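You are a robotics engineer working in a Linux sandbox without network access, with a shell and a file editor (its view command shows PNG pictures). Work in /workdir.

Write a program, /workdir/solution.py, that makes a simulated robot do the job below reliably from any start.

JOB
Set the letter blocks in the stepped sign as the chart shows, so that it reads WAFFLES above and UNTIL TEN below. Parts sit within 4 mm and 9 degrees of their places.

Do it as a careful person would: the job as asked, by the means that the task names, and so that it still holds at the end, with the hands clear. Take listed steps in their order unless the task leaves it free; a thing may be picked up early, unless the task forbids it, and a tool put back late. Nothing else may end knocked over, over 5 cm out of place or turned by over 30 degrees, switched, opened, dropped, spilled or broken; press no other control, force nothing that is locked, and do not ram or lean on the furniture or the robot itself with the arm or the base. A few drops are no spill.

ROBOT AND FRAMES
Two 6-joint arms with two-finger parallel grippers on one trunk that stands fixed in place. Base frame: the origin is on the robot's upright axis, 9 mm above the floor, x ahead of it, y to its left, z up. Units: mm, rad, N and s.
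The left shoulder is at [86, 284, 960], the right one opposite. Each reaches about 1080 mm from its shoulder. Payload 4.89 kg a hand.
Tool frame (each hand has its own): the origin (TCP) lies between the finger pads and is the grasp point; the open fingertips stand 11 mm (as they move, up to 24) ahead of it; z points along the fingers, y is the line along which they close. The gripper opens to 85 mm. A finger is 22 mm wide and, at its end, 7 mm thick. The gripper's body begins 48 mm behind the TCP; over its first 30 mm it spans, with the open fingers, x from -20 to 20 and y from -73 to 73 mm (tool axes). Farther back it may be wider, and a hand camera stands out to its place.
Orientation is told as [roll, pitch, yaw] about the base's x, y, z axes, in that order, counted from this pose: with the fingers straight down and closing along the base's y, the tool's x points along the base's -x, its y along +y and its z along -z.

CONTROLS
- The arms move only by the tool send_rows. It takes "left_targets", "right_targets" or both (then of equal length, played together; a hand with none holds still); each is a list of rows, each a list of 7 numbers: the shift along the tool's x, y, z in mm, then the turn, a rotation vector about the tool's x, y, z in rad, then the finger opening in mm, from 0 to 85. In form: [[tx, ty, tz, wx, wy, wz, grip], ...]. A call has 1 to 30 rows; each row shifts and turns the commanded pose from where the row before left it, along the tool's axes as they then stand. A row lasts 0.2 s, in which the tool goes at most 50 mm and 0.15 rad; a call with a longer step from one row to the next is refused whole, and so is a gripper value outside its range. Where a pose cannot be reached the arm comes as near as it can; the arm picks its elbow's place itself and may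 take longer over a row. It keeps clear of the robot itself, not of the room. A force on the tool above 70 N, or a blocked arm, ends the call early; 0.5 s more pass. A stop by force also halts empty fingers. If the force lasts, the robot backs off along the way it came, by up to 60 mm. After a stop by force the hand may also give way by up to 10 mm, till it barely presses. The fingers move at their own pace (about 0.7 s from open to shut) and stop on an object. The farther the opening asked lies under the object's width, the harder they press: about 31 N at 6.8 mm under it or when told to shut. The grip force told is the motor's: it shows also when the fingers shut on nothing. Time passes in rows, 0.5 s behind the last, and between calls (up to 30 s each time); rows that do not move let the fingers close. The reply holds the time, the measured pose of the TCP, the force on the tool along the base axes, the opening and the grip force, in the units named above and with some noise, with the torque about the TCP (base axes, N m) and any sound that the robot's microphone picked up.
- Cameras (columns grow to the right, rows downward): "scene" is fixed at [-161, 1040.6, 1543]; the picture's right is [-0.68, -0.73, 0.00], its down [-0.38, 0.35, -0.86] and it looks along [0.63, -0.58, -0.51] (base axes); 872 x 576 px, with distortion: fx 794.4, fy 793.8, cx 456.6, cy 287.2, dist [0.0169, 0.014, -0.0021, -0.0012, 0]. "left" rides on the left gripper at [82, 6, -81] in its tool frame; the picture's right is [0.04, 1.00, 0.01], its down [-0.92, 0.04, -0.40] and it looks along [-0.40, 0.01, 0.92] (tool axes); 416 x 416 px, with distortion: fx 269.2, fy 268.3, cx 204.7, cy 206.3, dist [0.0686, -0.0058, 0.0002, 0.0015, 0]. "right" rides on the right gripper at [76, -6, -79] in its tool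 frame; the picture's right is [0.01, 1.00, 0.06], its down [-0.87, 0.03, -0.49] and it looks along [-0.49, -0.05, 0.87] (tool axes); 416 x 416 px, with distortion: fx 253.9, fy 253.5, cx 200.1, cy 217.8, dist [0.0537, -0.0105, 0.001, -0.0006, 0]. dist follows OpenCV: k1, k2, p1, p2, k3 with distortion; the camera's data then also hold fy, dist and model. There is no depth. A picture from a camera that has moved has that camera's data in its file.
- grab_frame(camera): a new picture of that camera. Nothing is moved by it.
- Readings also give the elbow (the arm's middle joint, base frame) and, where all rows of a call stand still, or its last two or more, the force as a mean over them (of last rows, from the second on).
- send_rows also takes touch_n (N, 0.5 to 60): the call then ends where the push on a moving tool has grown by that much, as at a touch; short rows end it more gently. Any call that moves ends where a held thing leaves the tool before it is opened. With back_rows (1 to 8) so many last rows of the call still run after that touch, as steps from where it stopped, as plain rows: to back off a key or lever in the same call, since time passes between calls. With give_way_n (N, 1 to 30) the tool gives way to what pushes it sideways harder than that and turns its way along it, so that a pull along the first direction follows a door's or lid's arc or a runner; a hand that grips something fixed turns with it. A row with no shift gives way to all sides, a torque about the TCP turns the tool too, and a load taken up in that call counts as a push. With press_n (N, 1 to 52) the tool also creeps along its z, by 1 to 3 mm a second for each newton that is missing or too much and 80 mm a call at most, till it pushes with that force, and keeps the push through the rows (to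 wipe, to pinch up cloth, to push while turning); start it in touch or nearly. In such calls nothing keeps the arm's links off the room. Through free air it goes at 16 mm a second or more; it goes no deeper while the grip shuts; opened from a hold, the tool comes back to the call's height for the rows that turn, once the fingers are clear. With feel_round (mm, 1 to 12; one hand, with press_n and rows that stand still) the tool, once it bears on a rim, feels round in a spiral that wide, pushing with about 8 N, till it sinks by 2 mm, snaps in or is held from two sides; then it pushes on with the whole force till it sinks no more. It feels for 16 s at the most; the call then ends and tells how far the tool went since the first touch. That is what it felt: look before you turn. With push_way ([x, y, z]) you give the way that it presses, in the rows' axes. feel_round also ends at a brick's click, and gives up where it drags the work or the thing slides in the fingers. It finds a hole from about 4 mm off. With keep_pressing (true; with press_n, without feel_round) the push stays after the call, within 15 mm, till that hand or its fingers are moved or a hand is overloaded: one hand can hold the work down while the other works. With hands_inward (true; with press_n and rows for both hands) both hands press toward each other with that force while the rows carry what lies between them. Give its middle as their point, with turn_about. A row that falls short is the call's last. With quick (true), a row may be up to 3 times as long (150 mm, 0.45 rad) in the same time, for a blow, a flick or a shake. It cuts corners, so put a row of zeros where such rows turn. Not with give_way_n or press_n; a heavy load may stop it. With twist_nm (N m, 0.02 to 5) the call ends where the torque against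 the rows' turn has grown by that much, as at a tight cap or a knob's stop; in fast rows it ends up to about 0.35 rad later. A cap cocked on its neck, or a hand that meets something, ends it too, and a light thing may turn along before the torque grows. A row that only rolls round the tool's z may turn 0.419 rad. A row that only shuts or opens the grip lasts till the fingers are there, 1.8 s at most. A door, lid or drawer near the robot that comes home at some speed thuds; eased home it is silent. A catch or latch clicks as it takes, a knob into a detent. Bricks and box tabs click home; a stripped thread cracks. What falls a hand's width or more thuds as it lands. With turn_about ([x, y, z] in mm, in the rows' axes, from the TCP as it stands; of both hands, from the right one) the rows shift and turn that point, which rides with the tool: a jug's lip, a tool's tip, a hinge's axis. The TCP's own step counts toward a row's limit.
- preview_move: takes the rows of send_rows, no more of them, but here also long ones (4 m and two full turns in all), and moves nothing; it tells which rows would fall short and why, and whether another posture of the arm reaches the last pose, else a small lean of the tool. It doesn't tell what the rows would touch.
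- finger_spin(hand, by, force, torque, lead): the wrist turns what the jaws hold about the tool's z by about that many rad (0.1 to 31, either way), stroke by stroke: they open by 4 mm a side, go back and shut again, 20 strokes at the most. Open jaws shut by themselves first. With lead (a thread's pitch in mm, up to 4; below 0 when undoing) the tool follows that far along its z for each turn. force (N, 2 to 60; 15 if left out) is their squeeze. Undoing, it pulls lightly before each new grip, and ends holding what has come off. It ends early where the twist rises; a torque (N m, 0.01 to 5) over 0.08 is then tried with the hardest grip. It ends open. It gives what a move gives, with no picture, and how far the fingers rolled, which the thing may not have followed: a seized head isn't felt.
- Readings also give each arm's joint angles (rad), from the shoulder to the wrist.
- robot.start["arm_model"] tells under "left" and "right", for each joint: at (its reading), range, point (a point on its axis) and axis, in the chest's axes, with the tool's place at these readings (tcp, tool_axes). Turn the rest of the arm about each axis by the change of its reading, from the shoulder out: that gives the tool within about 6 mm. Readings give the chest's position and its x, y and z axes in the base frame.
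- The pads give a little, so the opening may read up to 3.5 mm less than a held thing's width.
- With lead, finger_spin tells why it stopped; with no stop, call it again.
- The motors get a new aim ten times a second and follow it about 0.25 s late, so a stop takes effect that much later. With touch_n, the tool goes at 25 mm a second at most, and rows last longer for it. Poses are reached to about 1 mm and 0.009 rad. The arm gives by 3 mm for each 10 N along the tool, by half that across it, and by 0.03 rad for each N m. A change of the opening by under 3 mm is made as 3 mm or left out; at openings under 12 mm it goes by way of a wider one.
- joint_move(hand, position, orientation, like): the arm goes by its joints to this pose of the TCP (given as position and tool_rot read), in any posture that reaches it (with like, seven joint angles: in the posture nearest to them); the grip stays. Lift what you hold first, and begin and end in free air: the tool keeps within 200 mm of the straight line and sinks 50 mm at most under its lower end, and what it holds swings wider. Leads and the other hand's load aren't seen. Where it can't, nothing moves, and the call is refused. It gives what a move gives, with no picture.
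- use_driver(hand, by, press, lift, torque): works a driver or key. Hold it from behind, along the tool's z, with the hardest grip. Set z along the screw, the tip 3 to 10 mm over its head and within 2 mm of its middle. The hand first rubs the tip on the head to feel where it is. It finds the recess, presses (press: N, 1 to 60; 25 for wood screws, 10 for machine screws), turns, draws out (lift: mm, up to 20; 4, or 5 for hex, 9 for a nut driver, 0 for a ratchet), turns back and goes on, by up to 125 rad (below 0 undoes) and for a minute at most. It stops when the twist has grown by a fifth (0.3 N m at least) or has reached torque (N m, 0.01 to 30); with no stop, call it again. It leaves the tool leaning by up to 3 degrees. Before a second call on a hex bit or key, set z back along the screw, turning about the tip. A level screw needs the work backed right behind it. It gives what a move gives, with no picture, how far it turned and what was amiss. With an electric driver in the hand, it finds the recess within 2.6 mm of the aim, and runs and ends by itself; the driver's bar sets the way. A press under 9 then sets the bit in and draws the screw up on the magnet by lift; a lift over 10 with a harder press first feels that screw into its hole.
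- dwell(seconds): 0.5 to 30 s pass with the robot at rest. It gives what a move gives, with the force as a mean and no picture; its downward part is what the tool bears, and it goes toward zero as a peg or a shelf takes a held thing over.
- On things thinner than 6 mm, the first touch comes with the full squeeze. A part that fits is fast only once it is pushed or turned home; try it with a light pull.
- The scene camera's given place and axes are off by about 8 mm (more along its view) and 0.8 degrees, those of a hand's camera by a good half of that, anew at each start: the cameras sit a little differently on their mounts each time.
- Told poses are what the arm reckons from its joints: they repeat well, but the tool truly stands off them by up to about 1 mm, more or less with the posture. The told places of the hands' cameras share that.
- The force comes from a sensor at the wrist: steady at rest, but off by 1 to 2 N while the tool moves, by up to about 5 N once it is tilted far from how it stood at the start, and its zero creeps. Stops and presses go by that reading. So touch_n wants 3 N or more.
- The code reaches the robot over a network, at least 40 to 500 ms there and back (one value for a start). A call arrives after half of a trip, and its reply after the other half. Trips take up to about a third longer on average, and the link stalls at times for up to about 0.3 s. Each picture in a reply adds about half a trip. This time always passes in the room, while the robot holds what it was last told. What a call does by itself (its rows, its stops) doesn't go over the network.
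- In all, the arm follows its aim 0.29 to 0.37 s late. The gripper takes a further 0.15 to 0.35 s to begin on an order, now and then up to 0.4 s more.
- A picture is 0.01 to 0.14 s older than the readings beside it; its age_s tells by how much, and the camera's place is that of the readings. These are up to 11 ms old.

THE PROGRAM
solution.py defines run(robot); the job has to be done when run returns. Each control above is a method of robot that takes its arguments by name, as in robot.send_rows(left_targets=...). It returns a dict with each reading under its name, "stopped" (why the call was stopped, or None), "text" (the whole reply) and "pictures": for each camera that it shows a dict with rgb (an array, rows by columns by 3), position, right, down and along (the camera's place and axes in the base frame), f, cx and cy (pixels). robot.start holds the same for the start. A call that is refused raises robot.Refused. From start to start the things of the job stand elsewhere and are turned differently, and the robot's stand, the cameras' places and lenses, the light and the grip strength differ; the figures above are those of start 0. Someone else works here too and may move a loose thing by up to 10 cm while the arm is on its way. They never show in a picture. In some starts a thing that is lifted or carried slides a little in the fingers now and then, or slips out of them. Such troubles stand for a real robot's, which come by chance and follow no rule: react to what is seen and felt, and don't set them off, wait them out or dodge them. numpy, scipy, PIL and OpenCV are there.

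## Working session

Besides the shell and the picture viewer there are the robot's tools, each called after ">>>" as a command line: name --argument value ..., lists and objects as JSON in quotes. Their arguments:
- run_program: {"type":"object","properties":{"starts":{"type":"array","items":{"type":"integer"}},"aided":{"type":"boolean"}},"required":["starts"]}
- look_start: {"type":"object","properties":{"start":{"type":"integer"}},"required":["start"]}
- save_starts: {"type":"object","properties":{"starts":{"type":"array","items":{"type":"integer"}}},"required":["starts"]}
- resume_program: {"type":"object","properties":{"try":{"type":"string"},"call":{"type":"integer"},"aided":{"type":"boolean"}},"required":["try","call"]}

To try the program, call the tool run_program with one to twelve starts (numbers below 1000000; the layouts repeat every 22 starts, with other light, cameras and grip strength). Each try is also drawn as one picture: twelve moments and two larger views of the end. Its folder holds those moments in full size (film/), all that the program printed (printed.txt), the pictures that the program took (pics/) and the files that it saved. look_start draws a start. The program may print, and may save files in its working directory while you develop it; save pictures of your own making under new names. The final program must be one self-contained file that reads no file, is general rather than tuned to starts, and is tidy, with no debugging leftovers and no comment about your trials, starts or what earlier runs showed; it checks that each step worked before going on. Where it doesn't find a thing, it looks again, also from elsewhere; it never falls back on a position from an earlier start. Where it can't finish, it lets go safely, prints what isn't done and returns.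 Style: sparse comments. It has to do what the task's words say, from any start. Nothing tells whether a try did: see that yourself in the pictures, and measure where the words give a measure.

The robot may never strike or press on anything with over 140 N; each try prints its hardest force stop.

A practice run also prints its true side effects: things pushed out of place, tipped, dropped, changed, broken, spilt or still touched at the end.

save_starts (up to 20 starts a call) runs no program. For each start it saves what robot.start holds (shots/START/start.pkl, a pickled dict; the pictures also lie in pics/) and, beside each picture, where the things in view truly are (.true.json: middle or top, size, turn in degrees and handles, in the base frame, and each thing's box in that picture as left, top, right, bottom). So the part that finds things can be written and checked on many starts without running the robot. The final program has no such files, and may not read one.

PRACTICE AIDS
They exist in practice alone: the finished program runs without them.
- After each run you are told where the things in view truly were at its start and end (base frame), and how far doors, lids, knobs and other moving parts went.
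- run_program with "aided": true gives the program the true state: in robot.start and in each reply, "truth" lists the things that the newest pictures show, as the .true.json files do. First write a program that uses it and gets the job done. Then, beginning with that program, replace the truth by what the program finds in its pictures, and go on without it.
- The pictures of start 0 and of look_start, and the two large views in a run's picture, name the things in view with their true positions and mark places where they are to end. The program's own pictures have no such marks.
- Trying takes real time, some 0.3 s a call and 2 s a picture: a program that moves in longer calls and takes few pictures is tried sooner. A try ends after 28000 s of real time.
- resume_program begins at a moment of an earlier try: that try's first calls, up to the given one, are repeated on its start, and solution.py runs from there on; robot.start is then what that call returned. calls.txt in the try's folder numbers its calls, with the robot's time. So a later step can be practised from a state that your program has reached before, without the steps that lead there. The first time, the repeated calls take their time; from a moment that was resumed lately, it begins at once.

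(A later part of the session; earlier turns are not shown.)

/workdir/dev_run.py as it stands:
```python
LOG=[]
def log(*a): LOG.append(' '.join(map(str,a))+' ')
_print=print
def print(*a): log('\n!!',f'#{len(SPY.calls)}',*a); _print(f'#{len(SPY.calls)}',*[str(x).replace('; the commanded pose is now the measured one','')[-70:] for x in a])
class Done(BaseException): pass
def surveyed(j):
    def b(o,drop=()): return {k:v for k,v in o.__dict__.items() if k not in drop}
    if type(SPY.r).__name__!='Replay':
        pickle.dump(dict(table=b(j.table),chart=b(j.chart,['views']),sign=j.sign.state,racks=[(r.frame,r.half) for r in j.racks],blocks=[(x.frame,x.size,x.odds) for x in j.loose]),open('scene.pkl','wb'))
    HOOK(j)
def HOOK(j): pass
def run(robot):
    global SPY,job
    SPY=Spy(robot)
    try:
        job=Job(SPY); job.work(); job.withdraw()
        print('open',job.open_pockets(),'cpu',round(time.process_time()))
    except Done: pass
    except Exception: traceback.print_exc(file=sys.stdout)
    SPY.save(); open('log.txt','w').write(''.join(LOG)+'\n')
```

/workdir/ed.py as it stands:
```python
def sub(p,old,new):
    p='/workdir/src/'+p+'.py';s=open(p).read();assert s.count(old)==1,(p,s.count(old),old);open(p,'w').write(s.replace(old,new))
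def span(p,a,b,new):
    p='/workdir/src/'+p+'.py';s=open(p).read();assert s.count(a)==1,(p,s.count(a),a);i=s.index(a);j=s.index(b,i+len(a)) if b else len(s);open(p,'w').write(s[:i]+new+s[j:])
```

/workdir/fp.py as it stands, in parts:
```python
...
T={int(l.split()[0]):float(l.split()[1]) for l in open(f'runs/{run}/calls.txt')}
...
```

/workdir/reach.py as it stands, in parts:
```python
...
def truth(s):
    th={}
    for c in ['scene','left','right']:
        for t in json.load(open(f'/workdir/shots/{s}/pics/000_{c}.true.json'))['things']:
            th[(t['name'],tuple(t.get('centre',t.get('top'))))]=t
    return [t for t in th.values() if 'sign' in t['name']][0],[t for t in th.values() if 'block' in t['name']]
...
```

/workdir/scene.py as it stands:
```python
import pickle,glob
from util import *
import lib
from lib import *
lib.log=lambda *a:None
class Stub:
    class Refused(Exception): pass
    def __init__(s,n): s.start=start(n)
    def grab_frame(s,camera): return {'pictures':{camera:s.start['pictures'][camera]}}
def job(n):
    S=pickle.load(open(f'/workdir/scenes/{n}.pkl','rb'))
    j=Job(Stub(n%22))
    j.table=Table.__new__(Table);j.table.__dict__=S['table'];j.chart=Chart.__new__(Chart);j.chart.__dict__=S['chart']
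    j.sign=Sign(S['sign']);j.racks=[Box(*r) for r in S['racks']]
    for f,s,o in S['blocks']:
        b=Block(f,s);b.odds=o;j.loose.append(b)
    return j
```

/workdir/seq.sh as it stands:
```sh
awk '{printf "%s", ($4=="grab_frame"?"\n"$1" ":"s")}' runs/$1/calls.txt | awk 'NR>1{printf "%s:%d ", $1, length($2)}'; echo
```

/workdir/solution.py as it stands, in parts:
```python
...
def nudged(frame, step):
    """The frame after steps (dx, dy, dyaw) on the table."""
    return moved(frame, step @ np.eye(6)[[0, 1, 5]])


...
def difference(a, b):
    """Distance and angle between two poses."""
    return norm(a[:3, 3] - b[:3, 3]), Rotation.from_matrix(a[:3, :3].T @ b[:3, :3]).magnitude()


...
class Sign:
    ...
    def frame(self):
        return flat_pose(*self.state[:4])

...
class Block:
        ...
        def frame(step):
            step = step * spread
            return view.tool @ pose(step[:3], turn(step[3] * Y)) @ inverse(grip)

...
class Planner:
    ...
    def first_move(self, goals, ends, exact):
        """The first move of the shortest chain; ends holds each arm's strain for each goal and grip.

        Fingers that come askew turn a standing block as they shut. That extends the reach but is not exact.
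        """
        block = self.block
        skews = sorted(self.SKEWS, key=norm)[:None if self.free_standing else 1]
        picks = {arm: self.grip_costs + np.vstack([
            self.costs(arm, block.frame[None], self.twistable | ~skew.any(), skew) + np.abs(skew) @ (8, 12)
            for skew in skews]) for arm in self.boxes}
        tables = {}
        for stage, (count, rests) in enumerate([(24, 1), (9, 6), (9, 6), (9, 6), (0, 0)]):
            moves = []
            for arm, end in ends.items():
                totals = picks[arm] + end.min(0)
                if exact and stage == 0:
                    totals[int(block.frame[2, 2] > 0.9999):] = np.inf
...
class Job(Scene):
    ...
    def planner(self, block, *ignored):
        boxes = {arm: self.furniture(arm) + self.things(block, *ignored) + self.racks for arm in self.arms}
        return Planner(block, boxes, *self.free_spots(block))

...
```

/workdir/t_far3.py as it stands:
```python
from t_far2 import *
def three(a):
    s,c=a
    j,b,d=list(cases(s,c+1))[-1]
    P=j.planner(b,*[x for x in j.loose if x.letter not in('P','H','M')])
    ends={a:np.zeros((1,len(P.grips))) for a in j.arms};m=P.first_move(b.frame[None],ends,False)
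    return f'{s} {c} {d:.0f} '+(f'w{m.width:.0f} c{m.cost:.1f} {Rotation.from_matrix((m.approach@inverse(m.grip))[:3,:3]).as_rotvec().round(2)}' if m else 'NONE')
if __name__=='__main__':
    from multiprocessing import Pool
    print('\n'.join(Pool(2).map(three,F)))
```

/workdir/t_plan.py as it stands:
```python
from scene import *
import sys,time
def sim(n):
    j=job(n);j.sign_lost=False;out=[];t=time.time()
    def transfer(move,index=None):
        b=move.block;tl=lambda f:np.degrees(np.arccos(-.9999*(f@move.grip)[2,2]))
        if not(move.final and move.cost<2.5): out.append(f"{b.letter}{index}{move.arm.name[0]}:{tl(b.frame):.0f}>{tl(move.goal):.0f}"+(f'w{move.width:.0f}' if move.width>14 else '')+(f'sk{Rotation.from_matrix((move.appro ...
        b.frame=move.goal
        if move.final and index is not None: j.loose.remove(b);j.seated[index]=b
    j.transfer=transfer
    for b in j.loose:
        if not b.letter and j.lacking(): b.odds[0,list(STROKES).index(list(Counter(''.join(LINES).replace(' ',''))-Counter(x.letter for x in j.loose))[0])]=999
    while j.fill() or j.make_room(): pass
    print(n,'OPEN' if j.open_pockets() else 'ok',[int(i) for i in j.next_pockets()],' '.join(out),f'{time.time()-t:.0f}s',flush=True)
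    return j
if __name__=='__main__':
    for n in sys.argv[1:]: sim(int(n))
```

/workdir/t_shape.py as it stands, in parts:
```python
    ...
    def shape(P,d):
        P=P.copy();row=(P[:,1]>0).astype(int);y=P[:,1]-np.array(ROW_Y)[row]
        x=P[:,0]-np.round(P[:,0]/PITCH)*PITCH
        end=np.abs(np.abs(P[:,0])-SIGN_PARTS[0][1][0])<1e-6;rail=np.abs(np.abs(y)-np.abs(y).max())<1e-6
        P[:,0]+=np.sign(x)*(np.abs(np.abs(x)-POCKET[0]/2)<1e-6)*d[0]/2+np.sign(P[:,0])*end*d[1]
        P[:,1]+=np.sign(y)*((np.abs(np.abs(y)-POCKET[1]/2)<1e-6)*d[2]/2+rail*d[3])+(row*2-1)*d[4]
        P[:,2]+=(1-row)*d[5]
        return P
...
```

>>> run_program --starts '[2049,2031,2032,2033,2034,2039]'

```text
start 2049: the program ran to its end; ended at 973 s after 377 calls; force stops 0; side effects: none; picture: runs/040_start2049/film.png
truly, at the start (base frame, mm): stepped sign middle [860.0, 282.0, 761.0], turned -69.0 degrees; letter n block middle [711.0, 208.0, 754.0], turned 30.0 degrees; letter f block middle [1016.0, 527.0, 754.0], turned -7.0 degrees; letter s block middle [886.0, 634.0, 754.0], turned -129.0 degrees; letter f block middle [911.0, 423.0, 754.0], turned 102.0 degrees; letter l block middle [624.0, 406.0, 754.0], turned -102.0 degrees; letter w block middle [674.0, 670.0, 754.0], turned -50.0 degrees; letter t block middle [675.0, 275.0, 754.0], turned 101.0 degrees; letter t block middle [727.0, 353.0, 754.0], turned -82.0 degrees; letter a block middle [727.0, -150.0, 754.0], turned 88.0 degrees; letter n block middle [920.0, -166.0, 754.0], turned 39.0 degrees; letter l block middle [1006.0, 50.0, 754.0], turned -86.0 degrees; letter e block middle [768.0, 235.0, 754.0], turned -106.0 degrees; letter i block middle [1072.0, -89.0, 754.0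], turned -138.0 degrees; letter u block middle [759.0, -63.0, 754.0], turned -103.0 degrees; letter e block middle [862.0, 75.0, 754.0], turned 89.0 degrees
truly, at the end (base frame, mm): stepped sign middle [861.0, 282.0, 761.0], turned -69.0 degrees; letter n block middle [888.0, 140.0, 768.0], turned -69.0 degrees; letter f block middle [871.0, 325.0, 801.0], turned -68.0 degrees; letter s block middle [924.0, 192.0, 801.0], turned -69.0 degrees; letter f block middle [885.0, 292.0, 801.0], turned -69.0 degrees; letter l block middle [836.0, 273.0, 768.0], turned -69.0 degrees; letter w block middle [846.0, 391.0, 801.0], turned -69.0 degrees; letter t block middle [862.0, 206.0, 768.0], turned -69.0 degrees; letter t block middle [810.0, 338.0, 768.0], turned -68.0 degrees; letter a block middle [859.0, 358.0, 801.0], turned -69.0 degrees; letter n block middle [797.0, 372.0, 768.0], turned -68.0 degrees; letter l block middle [897.0, 259.0, 801.0], turned -69.0 degrees; letter e block middle [911.0, 225.0, 801.0], turned -69.0 degrees; letter i block middle [823.0, 306.0, 768.0], turned -68.0 degrees; letter u block middle [784.0, 405.0, 768.0], turned -69.0 degrees; letter e block middle [875.0, 173.0, 768.0], turned -69.0 degrees
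Setback: the fingers missed a block
Setback: the left hand stopped: the held thing left the tool
Done: the sign reads WAFFLES above and UNTIL TEN below.

start 2031: the program ran to its end; ended at 883 s after 305 calls; force stops 0; side effects: none; picture: runs/040_start2031/film.png
truly, at the start (base frame, mm): stepped sign middle [802.0, 261.0, 771.0], turned -176.0 degrees; letter n block middle [796.0, 598.0, 764.0], turned -46.0 degrees; letter f block middle [641.0, 479.0, 764.0], turned -171.0 degrees; letter s block middle [637.0, 333.0, 764.0], turned -144.0 degrees; letter f block middle [702.0, 67.0, 764.0], turned 130.0 degrees; letter l block middle [865.0, 581.0, 764.0], turned -79.0 degrees; letter w block middle [964.0, 354.0, 764.0], turned 148.0 degrees; letter t block middle [879.0, 127.0, 764.0], turned 33.0 degrees; letter t block middle [1057.0, 438.0, 764.0], turned 27.0 degrees; letter a block middle [702.0, 146.0, 764.0], turned -130.0 degrees; letter n block middle [1054.0, -150.0, 764.0], turned 118.0 degrees; letter l block middle [804.0, 33.0, 764.0], turned 49.0 degrees; letter e block middle [776.0, 72.0, 764.0], turned -13.0 degrees; letter i block middle [816.0, -38.0, 764.0], turned -70.0 degrees; letter u block middle [957.0, 130.0, 764.0], turned -126.0 degrees; letter e block middle [750.0, 36.0, 764.0], turned -11.0 degrees
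truly, at the end (base frame, mm): stepped sign middle [802.0, 261.0, 771.0], turned -176.0 degrees; letter n block middle [910.0, 295.0, 778.0], turned -176.0 degrees; letter f block middle [804.0, 233.0, 812.0], turned -177.0 degrees; letter s block middle [695.0, 226.0, 812.0], turned -176.0 degrees; letter f block middle [841.0, 236.0, 812.0], turned -176.0 degrees; letter l block middle [767.0, 231.0, 812.0], turned -176.0 degrees; letter w block middle [913.0, 241.0, 812.0], turned -177.0 degrees; letter t block middle [874.0, 292.0, 778.0], turned -176.0 degrees; letter t block middle [727.0, 282.0, 778.0], turned -176.0 degrees; letter a block middle [878.0, 238.0, 812.0], turned -177.0 degrees; letter n block middle [654.0, 278.0, 778.0], turned -176.0 degrees; letter l block middle [800.0, 288.0, 778.0], turned -177.0 degrees; letter e block middle [691.0, 281.0, 778.0], turned -177.0 degrees; letter i block middle [838.0, 290.0, 778.0], turned -176.0 degrees; letter u block middle [946.0, 297.0, 778.0], turned -176.0 degrees; letter e block middle [731.0, 228.0, 812.0], turned -176.0 degrees
truly, parts that move: lobby door handle turns from 0 (shut) to 45 (open) degrees: -0 at the start, -0 to -0 on the way, -0 at the end
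Done: the sign reads WAFFLES above and UNTIL TEN below.

start 2032: the program ran to its end; ended at 785 s after 296 calls; force stops 0; side effects: none; picture: runs/040_start2032/film.png
truly, at the start (base frame, mm): stepped sign middle [693.0, 419.0, 763.0], turned -34.0 degrees; letter n block middle [537.0, 535.0, 756.0], turned -127.0 degrees; letter f block middle [668.0, 626.0, 756.0], turned -135.0 degrees; letter s block middle [471.0, 825.0, 756.0], turned -177.0 degrees; letter f block middle [352.0, 612.0, 756.0], turned -88.0 degrees; letter l block middle [437.0, 472.0, 756.0], turned -86.0 degrees; letter w block middle [646.0, 655.0, 756.0], turned -134.0 degrees; letter t block middle [677.0, 703.0, 756.0], turned 38.0 degrees; letter t block middle [414.0, 580.0, 756.0], turned 75.0 degrees; letter a block middle [973.0, 166.0, 756.0], turned 76.0 degrees; letter n block middle [726.0, 63.0, 756.0], turned -68.0 degrees; letter l block middle [509.0, 382.0, 756.0], turned 101.0 degrees; letter e block middle [886.0, -26.0, 756.0], turned 105.0 degrees; letter i block middle [657.0, 204.0, 756.0], turned -19.0 degrees; letter u block middle [677.0, 152.0, 756.0], turned 137.0 degrees; letter e block middle [687.0, 52.0, 756.0], turned 40.0 degrees
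truly, at the end (base frame, mm): stepped sign middle [693.0, 419.0, 763.0], turned -34.0 degrees; letter n block middle [796.0, 319.0, 769.0], turned -34.0 degrees; letter f block middle [679.0, 460.0, 803.0], turned -34.0 degrees; letter s block middle [796.0, 381.0, 803.0], turned -34.0 degrees; letter f block middle [708.0, 440.0, 803.0], turned -34.0 degrees; letter l block middle [736.0, 421.0, 803.0], turned -34.0 degrees; letter w block middle [620.0, 499.0, 803.0], turned -34.0 degrees; letter t block middle [737.0, 358.0, 769.0], turned -34.0 degrees; letter t block middle [620.0, 437.0, 769.0], turned -34.0 degrees; letter a block middle [649.0, 481.0, 803.0], turned -34.0 degrees; letter n block middle [591.0, 457.0, 769.0], turned -33.0 degrees; letter l block middle [679.0, 397.0, 769.0], turned -34.0 degrees; letter e block middle [767.0, 401.0, 803.0], turned -34.0 degrees; letter i block middle [649.0, 417.0, 769.0], turned -34.0 degrees; letter u block middle [561.0, 477.0, 769.0], turned -34.0 degrees; letter e block middle [766.0, 338.0, 769.0], turned -34.0 degrees
Done: the sign reads WAFFLES above and UNTIL TEN below.

start 2033: the program ran to its end; ended at 703 s after 284 calls; force stops 0; side effects: none; picture: runs/040_start2033/film.png
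truly, at the start (base frame, mm): stepped sign middle [688.0, 429.0, 777.0], turned -55.0 degrees; letter n block middle [367.0, 641.0, 771.0], turned -138.0 degrees; letter f block middle [681.0, 664.0, 771.0], turned 85.0 degrees; letter s block middle [391.0, 562.0, 771.0], turned -4.0 degrees; letter f block middle [648.0, 348.0, 771.0], turned -175.0 degrees; letter l block middle [415.0, 802.0, 771.0], turned 149.0 degrees; letter w block middle [608.0, 765.0, 771.0], turned -126.0 degrees; letter t block middle [779.0, 469.0, 771.0], turned 78.0 degrees; letter t block middle [514.0, 459.0, 771.0], turned -94.0 degrees; letter a block middle [595.0, 264.0, 771.0], turned 58.0 degrees; letter n block middle [747.0, 37.0, 771.0], turned -117.0 degrees; letter l block middle [598.0, 393.0, 771.0], turned -144.0 degrees; letter e block middle [911.0, 233.0, 771.0], turned 179.0 degrees; letter i block middle [737.0, 571.0, 771.0], turned 86.0 degrees; letter u block middle [953.0, 400.0, 771.0], turned 87.0 degrees; letter e block middle [838.0, -22.0, 771.0], turned 168.0 degrees
truly, at the end (base frame, mm): stepped sign middle [688.0, 429.0, 777.0], turned -55.0 degrees; letter n block middle [606.0, 503.0, 784.0], turned -55.0 degrees; letter f block middle [689.0, 473.0, 818.0], turned -55.0 degrees; letter s block middle [771.0, 355.0, 818.0], turned -55.0 degrees; letter f block middle [710.0, 444.0, 818.0], turned -55.0 degrees; letter l block middle [666.0, 414.0, 784.0], turned -55.0 degrees; letter w block middle [649.0, 533.0, 818.0], turned -55.0 degrees; letter t block middle [707.0, 354.0, 784.0], turned -56.0 degrees; letter t block middle [626.0, 472.0, 784.0], turned -55.0 degrees; letter a block middle [669.0, 502.0, 818.0], turned -55.0 degrees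; letter n block middle [748.0, 296.0, 784.0], turned -55.0 degrees; letter l block middle [731.0, 414.0, 818.0], turned -55.0 degrees; letter e block middle [728.0, 325.0, 784.0], turned -55.0 degrees; letter i block middle [647.0, 443.0, 784.0], turned -55.0 degrees; letter u block middle [584.0, 532.0, 784.0], turned -56.0 degrees; letter e block middle [751.0, 385.0, 818.0], turned -55.0 degrees
Done: the sign reads WAFFLES above and UNTIL TEN below.

start 2034: the program ran to its end; ended at 818 s after 329 calls; force stops 0; side effects: none; picture: runs/040_start2034/film.png
truly, at the start (base frame, mm): stepped sign middle [799.0, 102.0, 770.0], turned 24.0 degrees; letter n block middle [925.0, 260.0, 763.0], turned 129.0 degrees; letter f block middle [664.0, 363.0, 763.0], turned -137.0 degrees; letter s block middle [732.0, 442.0, 763.0], turned 7.0 degrees; letter f block middle [624.0, 185.0, 763.0], turned -32.0 degrees; letter l block middle [848.0, 439.0, 763.0], turned -167.0 degrees; letter w block middle [950.0, 393.0, 763.0], turned -143.0 degrees; letter t block middle [785.0, -41.0, 763.0], turned 114.0 degrees; letter t block middle [924.0, 331.0, 763.0], turned 53.0 degrees; letter a block middle [848.0, -454.0, 763.0], turned 88.0 degrees; letter n block middle [751.0, -174.0, 763.0], turned 77.0 degrees; letter l block middle [830.0, -44.0, 763.0], turned 112.0 degrees; letter e block middle [705.0, -181.0, 763.0], turned 70.0 degrees; letter i block middle [683.0, -447.0, 763.0], turned 4.0 degrees; letter u block middle [725.0, -104.0, 763.0], turned -132.0 degrees; letter e block middle [973.0, -312.0, 763.0], turned -9.0 degrees
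truly, at the end (base frame, mm): stepped sign middle [799.0, 102.0, 770.0], turned 24.0 degrees; letter n block middle [940.0, 137.0, 777.0], turned 24.0 degrees; letter f block middle [789.0, 126.0, 810.0], turned 24.0 degrees; letter s block middle [886.0, 170.0, 810.0], turned 25.0 degrees; letter f block middle [756.0, 111.0, 810.0], turned 24.0 degrees; letter l block middle [810.0, 78.0, 777.0], turned 25.0 degrees; letter w block middle [691.0, 82.0, 810.0], turned 24.0 degrees; letter t block middle [745.0, 50.0, 777.0], turned 24.0 degrees; letter t block middle [875.0, 108.0, 777.0], turned 25.0 degrees; letter a block middle [724.0, 97.0, 810.0], turned 24.0 degrees; letter n block middle [713.0, 35.0, 777.0], turned 24.0 degrees; letter l block middle [821.0, 140.0, 810.0], turned 24.0 degrees; letter e block middle [908.0, 122.0, 777.0], turned 24.0 degrees; letter i block middle [778.0, 64.0, 777.0], turned 24.0 degrees; letter u block middle [679.0, 20.0, 777.0], turned 25.0 degrees; letter e block middle [853.0, 156.0, 810.0], turned 24.0 degrees
Done: the sign reads WAFFLES above and UNTIL TEN below.

start 2039: the program ran to its end; ended at 971 s after 364 calls; force stops 0; side effects: none; picture: runs/040_start2039/film.png
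truly, at the start (base frame, mm): stepped sign middle [725.0, 273.0, 770.0], turned -51.0 degrees; letter n block middle [538.0, 523.0, 763.0], turned -153.0 degrees; letter f block middle [570.0, 451.0, 763.0], turned -27.0 degrees; letter s block middle [804.0, 688.0, 763.0], turned -173.0 degrees; letter f block middle [902.0, 426.0, 763.0], turned 65.0 degrees; letter l block middle [708.0, 697.0, 763.0], turned -4.0 degrees; letter w block middle [896.0, 591.0, 763.0], turned -48.0 degrees; letter t block middle [527.0, 568.0, 763.0], turned 64.0 degrees; letter t block middle [872.0, 358.0, 763.0], turned -168.0 degrees; letter a block middle [914.0, 273.0, 763.0], turned -180.0 degrees; letter n block middle [870.0, 84.0, 763.0], turned -145.0 degrees; letter l block middle [729.0, -118.0, 763.0], turned 137.0 degrees; letter e block middle [695.0, 14.0, 763.0], turned 170.0 degrees; letter i block middle [942.0, 214.0, 763.0], turned -51.0 degrees; letter u block middle [879.0, -213.0, 763.0], turned 86.0 degrees; letter e block middle [1040.0, 6.0, 763.0], turned -104.0 degrees
truly, at the end (base frame, mm): stepped sign middle [725.0, 273.0, 770.0], turned -51.0 degrees; letter n block middle [795.0, 147.0, 776.0], turned -51.0 degrees; letter f block middle [723.0, 317.0, 810.0], turned -51.0 degrees; letter s block middle [813.0, 207.0, 810.0], turned -50.0 degrees; letter f block middle [745.0, 289.0, 810.0], turned -50.0 degrees; letter l block middle [705.0, 256.0, 776.0], turned -50.0 degrees; letter w block middle [678.0, 372.0, 810.0], turned -51.0 degrees; letter t block middle [660.0, 311.0, 776.0], turned -50.0 degrees; letter t block middle [750.0, 202.0, 776.0], turned -51.0 degrees; letter a block middle [701.0, 344.0, 810.0], turned -50.0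 degrees; letter n block middle [637.0, 339.0, 776.0], turned -50.0 degrees; letter l block middle [768.0, 262.0, 810.0], turned -51.0 degrees; letter e block middle [772.0, 174.0, 776.0], turned -50.0 degrees; letter i block middle [682.0, 284.0, 776.0], turned -51.0 degrees; letter u block middle [615.0, 366.0, 776.0], turned -51.0 degrees; letter e block middle [791.0, 234.0, 810.0], turned -50.0 degrees
Setback: the left hand stopped: the held thing left the tool
Setback: the left hand stopped: the held thing left the tool
Done: the sign reads WAFFLES above and UNTIL TEN below.
```

```bash
cd /workdir && cat > chk.py <<'E'
import sys,numpy as np
from reach import truth
for line in sys.stdin:
    n,rest=line.split(':');T=[t.split() for t in rest.split(';')];sg=np.array(T[0],float);a=np.radians(sg[3]);k=truth(int(n)%22)[0]['size'][0]/340
    P=np.array([t[1:] for t in T[1:]],float);L=[t[0].upper() for t in T[1:]]
    up=P[:,2]>P[:,2].mean();best=None
    for da in np.radians(np.arange(-.5,.51,.1)):  # the told turn is rounded to a degree
        u=(P[:,:2]-sg[:2])@[np.cos(a+da),np.sin(a+da)];v=(P[:,:2]-sg[:2])@[-np.sin(a+da),np.cos(a+da)]
        i=np.round(u/36/k);e=np.hypot(u-36*k*i,v-np.where(up,27,-27)*k).max()
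        if best is None or e<best[0]: best=(e,i)
    e,i=best;row=lambda m,r:''.join(next((l for l,x,y in zip(L,i,m) if y and x==q),' ') for q in range(-r,r+1))
    print(n,repr(row(up,3)),repr(row(~up,4)),f'off {e:.1f} mm, z spread {np.ptp(P[up,2])} {np.ptp(P[~up,2])}, turn {np.abs((P[:,3]-sg[3]+180)%360-180).max()}')
E
python3 chk.py <<'E'
2049:861 282 761 -69;n 888 140 768 -69;f 871 325 801 -68;s 924 192 801 -69;f 885 292 801 -69;l 836 273 768 -69;w 846 391 801 -69;t 862 206 768 -69;t 810 338 768 -68;a 859 358 801 -69;n 797 372 768 -68;l 897 259 801 -69;e 911 225 801 -69;i 823 306 768 -68;u 784 405 768 -69;e 875 173 768 -69
2031:802 261 771 -176;n 910 295 778 -176;f 804 233 812 -177;s 695 226 812 -176;f 841 236 812 -176;l 767 231 812 -176;w 913 241 812 -177;t 874 292 778 -176;t 727 282 778 -176;a 878 238 812 -177;n 654 278 778 -176;l 800 288 778 -177;e 691 281 778 -177;i 838 290 778 -176;u 946 297 778 -176;e 731 228 812 -176
2032:693 419 763 -34;n 796 319 769 -34;f 679 460 803 -34;s 796 381 803 -34;f 708 440 803 -34;l 736 421 803 -34;w 620 499 803 -34;t 737 358 769 -34;t 620 437 769 -34;a 649 481 803 -34;n 591 457 769 -33;l 679 397 769 -34;e 767 401 803 -34;i 649 417 769 -34;u 561 477 769 -34;e 766 338 769 -34
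2033:688 429 777 -55;n 606 503 784 -55;f 689 473 818 -55;s 771 355 818 -55;f 710 444 818 -55;l 666 414 784 -55;w 649 533 818 -55;t 707 354 784 -56;t 626 472 784 -55;a 669 502 818 -55;n 748 296 784 -55;l 731 414 818 -55;e 728 325 784 -55;i 647 443 784 -55;u 584 532 784 -56;e 751 385 818 -55
2034:799 102 770 24;n 940 137 777 24;f 789 126 810 24;s 886 170 810 25;f 756 111 810 24;l 810 78 777 25;w 691 82 810 24;t 745 50 777 24;t 875 108 777 25;a 724 97 810 24;n 713 35 777 24;l 821 140 810 24;e 908 122 777 24;i 778 64 777 24;u 679 20 777 25;e 853 156 810 24
2039:725 273 770 -51;n 795 147 776 -51;f 723 317 810 -51;s 813 207 810 -50;f 745 289 810 -50;l 705 256 776 -50;w 678 372 810 -51;t 660 311 776 -50;t 750 202 776 -51;a 701 344 810 -50;n 637 339 776 -50;l 768 262 810 -51;e 772 174 776 -50;i 682 284 776 -51;u 615 366 776 -51;e 791 234 810 -50
E
sh seq.sh 040_start2049; cat fp.py
```

```text
2049 'WAFFLES' 'UNTIL TEN' off 2.0 mm, z spread 0.0 0.0, turn 1.0
2031 'WAFFLES' 'UNTIL TEN' off 1.6 mm, z spread 0.0 0.0, turn 1.0
2032 'WAFFLES' 'UNTIL TEN' off 1.5 mm, z spread 0.0 0.0, turn 1.0
2033 'WAFFLES' 'UNTIL TEN' off 1.6 mm, z spread 0.0 0.0, turn 1.0
2034 'WAFFLES' 'UNTIL TEN' off 1.7 mm, z spread 0.0 0.0, turn 1.0
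2039 'WAFFLES' 'UNTIL TEN' off 1.1 mm, z spread 0.0 0.0, turn 1.0
1:0 2:1 4:1 6:1 8:1 10:2 13:1 15:1 17:1 19:1 21:2 24:1 26:1 28:1 30:1 32:1 34:3 38:1 40:2 43:1 45:1 47:1 49:1 51:1 53:1 55:4 60:1 62:2 65:1 67:2 70:3 74:1 76:4 81:1 83:3 87:1 89:4 94:1 96:3 100:1 102:4 107:1 109:3 113:1 115:4 120:1 122:3 126:2 129:5 135:1 137:2 140:2 143:5 149:3 153:2 156:4 161:1 163:3 167:1 169:4 174:2 177:1 179:1 181:1 183:1 185:1 187:1 189:1 191:1 193:4 198:1 200:3 204:2 207:4 212:3 216:1 218:3 222:4 227:1 229:3 233:1 235:4 240:3 244:1 246:1 248:4 253:1 255:3 259:1 261:4 266:1 268:3 272:2 275:4 280:1 282:3 286:1 288:4 293:3 297:1 299:4 304:1 306:3 310:1 312:4 317:1 319:3 323:1 325:4 330:3 334:1 336:4 341:1 343:3 347:1 349:4 354:1 356:3 360:1 362:4 367:1 369:3 373:2 376:1 
"""montage of a final-build run's pictures: python3 fp.py RUN a b [step] | list"""
import sys,glob,json
from util import *
run=sys.argv[1]
T={int(l.split()[0]):float(l.split()[1]) for l in open(f'runs/{run}/calls.txt')}
F={int(f.split('/')[-1].split('_')[0]):f for f in glob.glob(f'runs/{run}/pics/*.png') if '/000_' not in f}
G=[int(l.split()[0]) for l in open(f'runs/{run}/calls.txt') if 'grab' in l];assert len(G)==len(F);F=dict(zip(G,[F[n] for n in sorted(F)]))
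if ',' in sys.argv[2]: N=[int(x) for x in sys.argv[2].split(',') if x]
else: N=[n for n in sorted(F) if int(sys.argv[2])<=n<=int(sys.argv[3])][::int(sys.argv[4]) if len(sys.argv)>4 else 1]
ims=[label(cv2.imread(F[n]),f"{n}{F[n].split('_')[-1][0]} {T[n]:.0f}s") for n in N]
k=len(ims);print(k)
cv2.imwrite('tmp/m.png',mont(ims,min(k,4 if k<13 else 6 if k<31 else 8),2 if k<3 else 1 if k<13 else .66 if k<31 else .5))
```

View /workdir/runs/040_start2049/film.png

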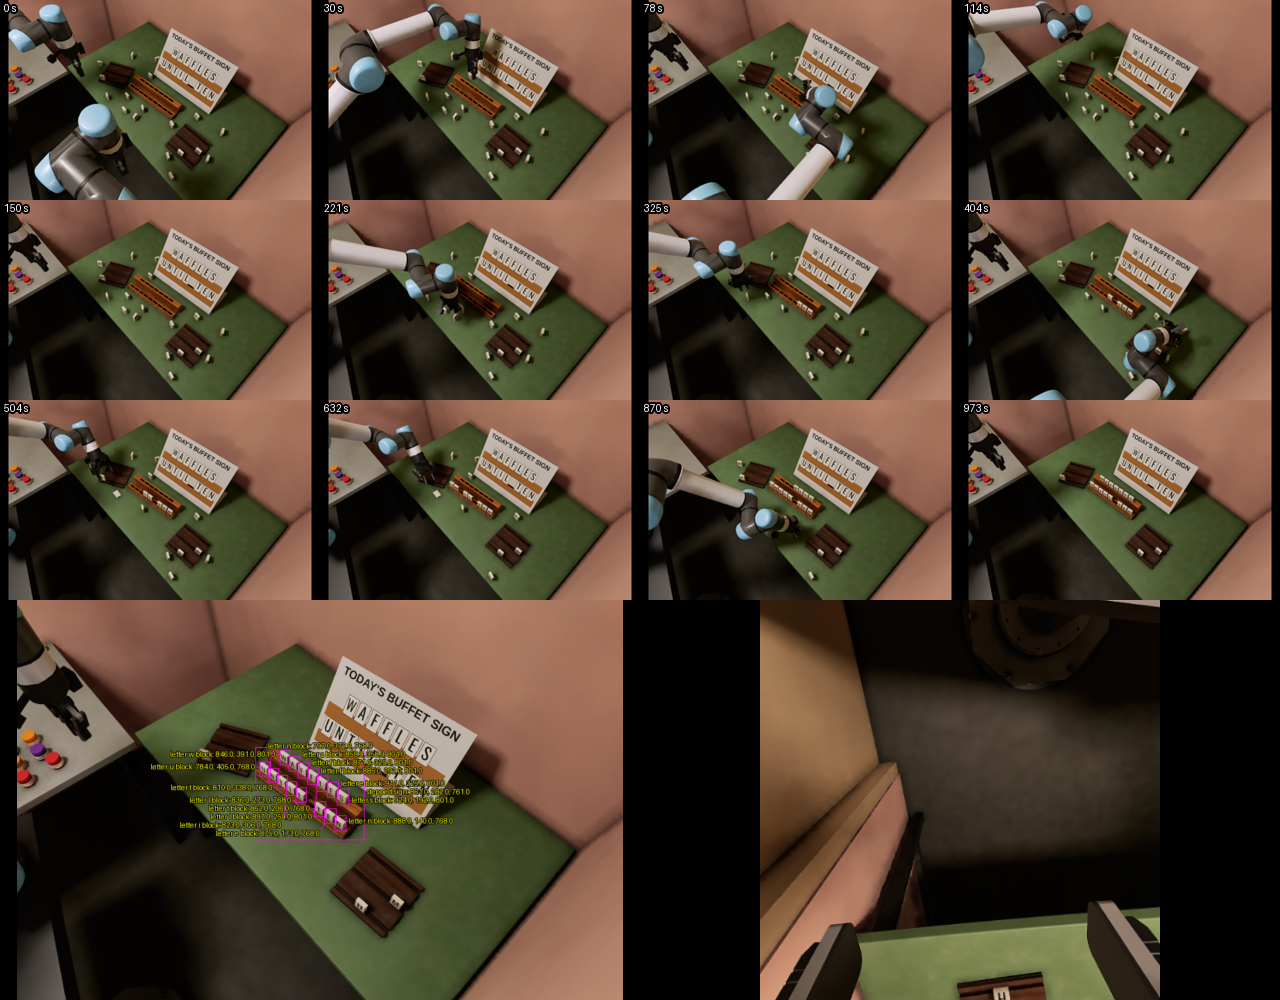

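```bash
cd /workdir && md5sum solution.py && python3 fp.py 040_start2049 129,135,137,140,143,149,153,376
```

```text
938178d0c1d31f3ca81b4888c5d3c480  solution.py
8
```

View /workdir/tmp/m.png

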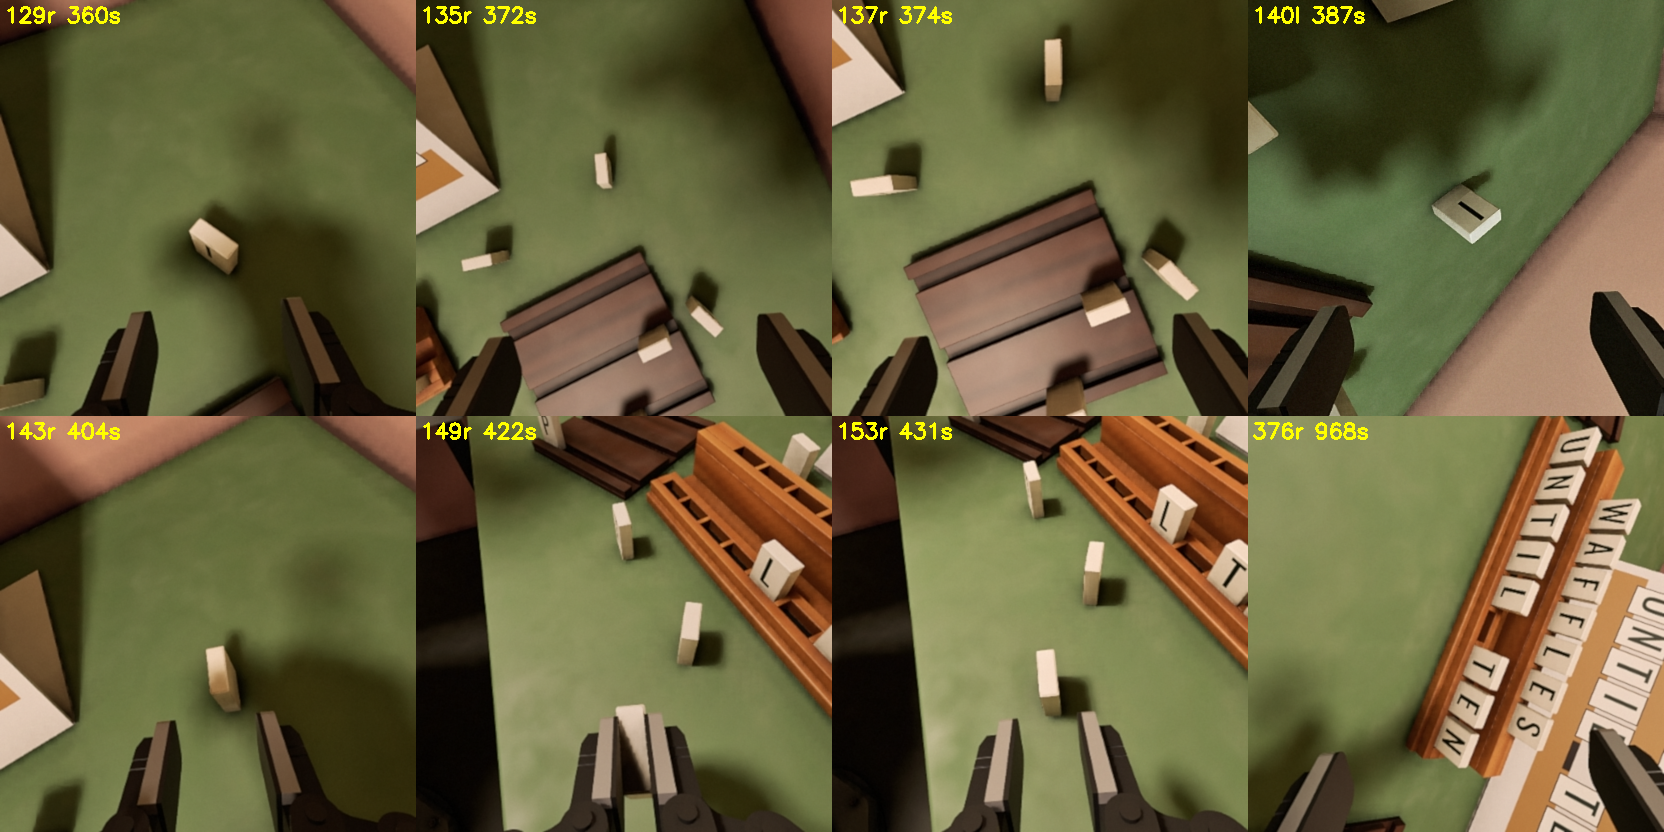

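```bash
cd /workdir && cp solution.py solution_040.py && rm -rf src_bak_040 && cp -r src src_bak_040 && python3 - <<'E'
from ed import *
sub('p6_arm','''skew) + np.abs(skew) @ (8, 12)''','''skew) + abs(skew) @ (0.7, 1) * self.widths''')
E
python3 build.py dev_spy.py dev_run.py && cat > t_i3.py <<'E'
"""the hemmed-in far block under measuring errors and other camera mounts"""
from scene import *
import scene,sys
def one(k):
    rng=np.random.default_rng(k);j=job((2027,113,157)[k%3]);j.sign_lost=False;o=Job(Stub(k%22))
    for a,b in zip(j.arms,o.arms): a.hand_balls=b.hand_balls;a.shape.shoulder=a.shape.shoulder+rng.normal(size=3)*1.2
    j.table.frame=nudged(j.table.frame,rng.normal(size=3)*(6,6,.012))
    b=[b for b in j.loose if b.letter=='I'][0];b.frame=nudged(b.frame,rng.normal(size=3)*(1,1,.04))
    P=j.planner(b);m=P.first_move(b.frame[None],{a:np.zeros((1,len(P.grips))) for a in j.arms},False)
    return f'w{m.width:.0f} {difference(m.approach,m.grip)[1]:.1f}' if m else 'NONE'
if __name__=='__main__':
    from multiprocessing import Pool
    print(Counter(Pool(2).map(one,range(88))))
E
time python3 t_i3.py; python3 t_far3.py | grep -c NONE; python3 t_plan.py 2027; python3 final.py; md5sum solution.py; diff solution_040.py solution.py
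```

```text
Counter({'w11 0.5': 41, 'w11 0.4': 20, 'w11 0.6': 14, 'w11 0.8': 13})
0
2027 ok [] I3r:38>38sk[-0.  -0.  -0.5] N1r:15>15w30 L13l:30>30w30 F11l:30>30 89s
unused ['run', '_']
2159 lines; longest 120 []
066e42f86b5d60e1b8387984774f8899  solution.py
1442c1442
<             self.costs(arm, block.frame[None], self.twistable | ~skew.any(), skew) + np.abs(skew) @ (8, 12)
---
>             self.costs(arm, block.frame[None], self.twistable | ~skew.any(), skew) + abs(skew) @ (0.7, 1) * self.widths
real	0m26.135s
user	0m49.099s
sys	0m1.075s
```

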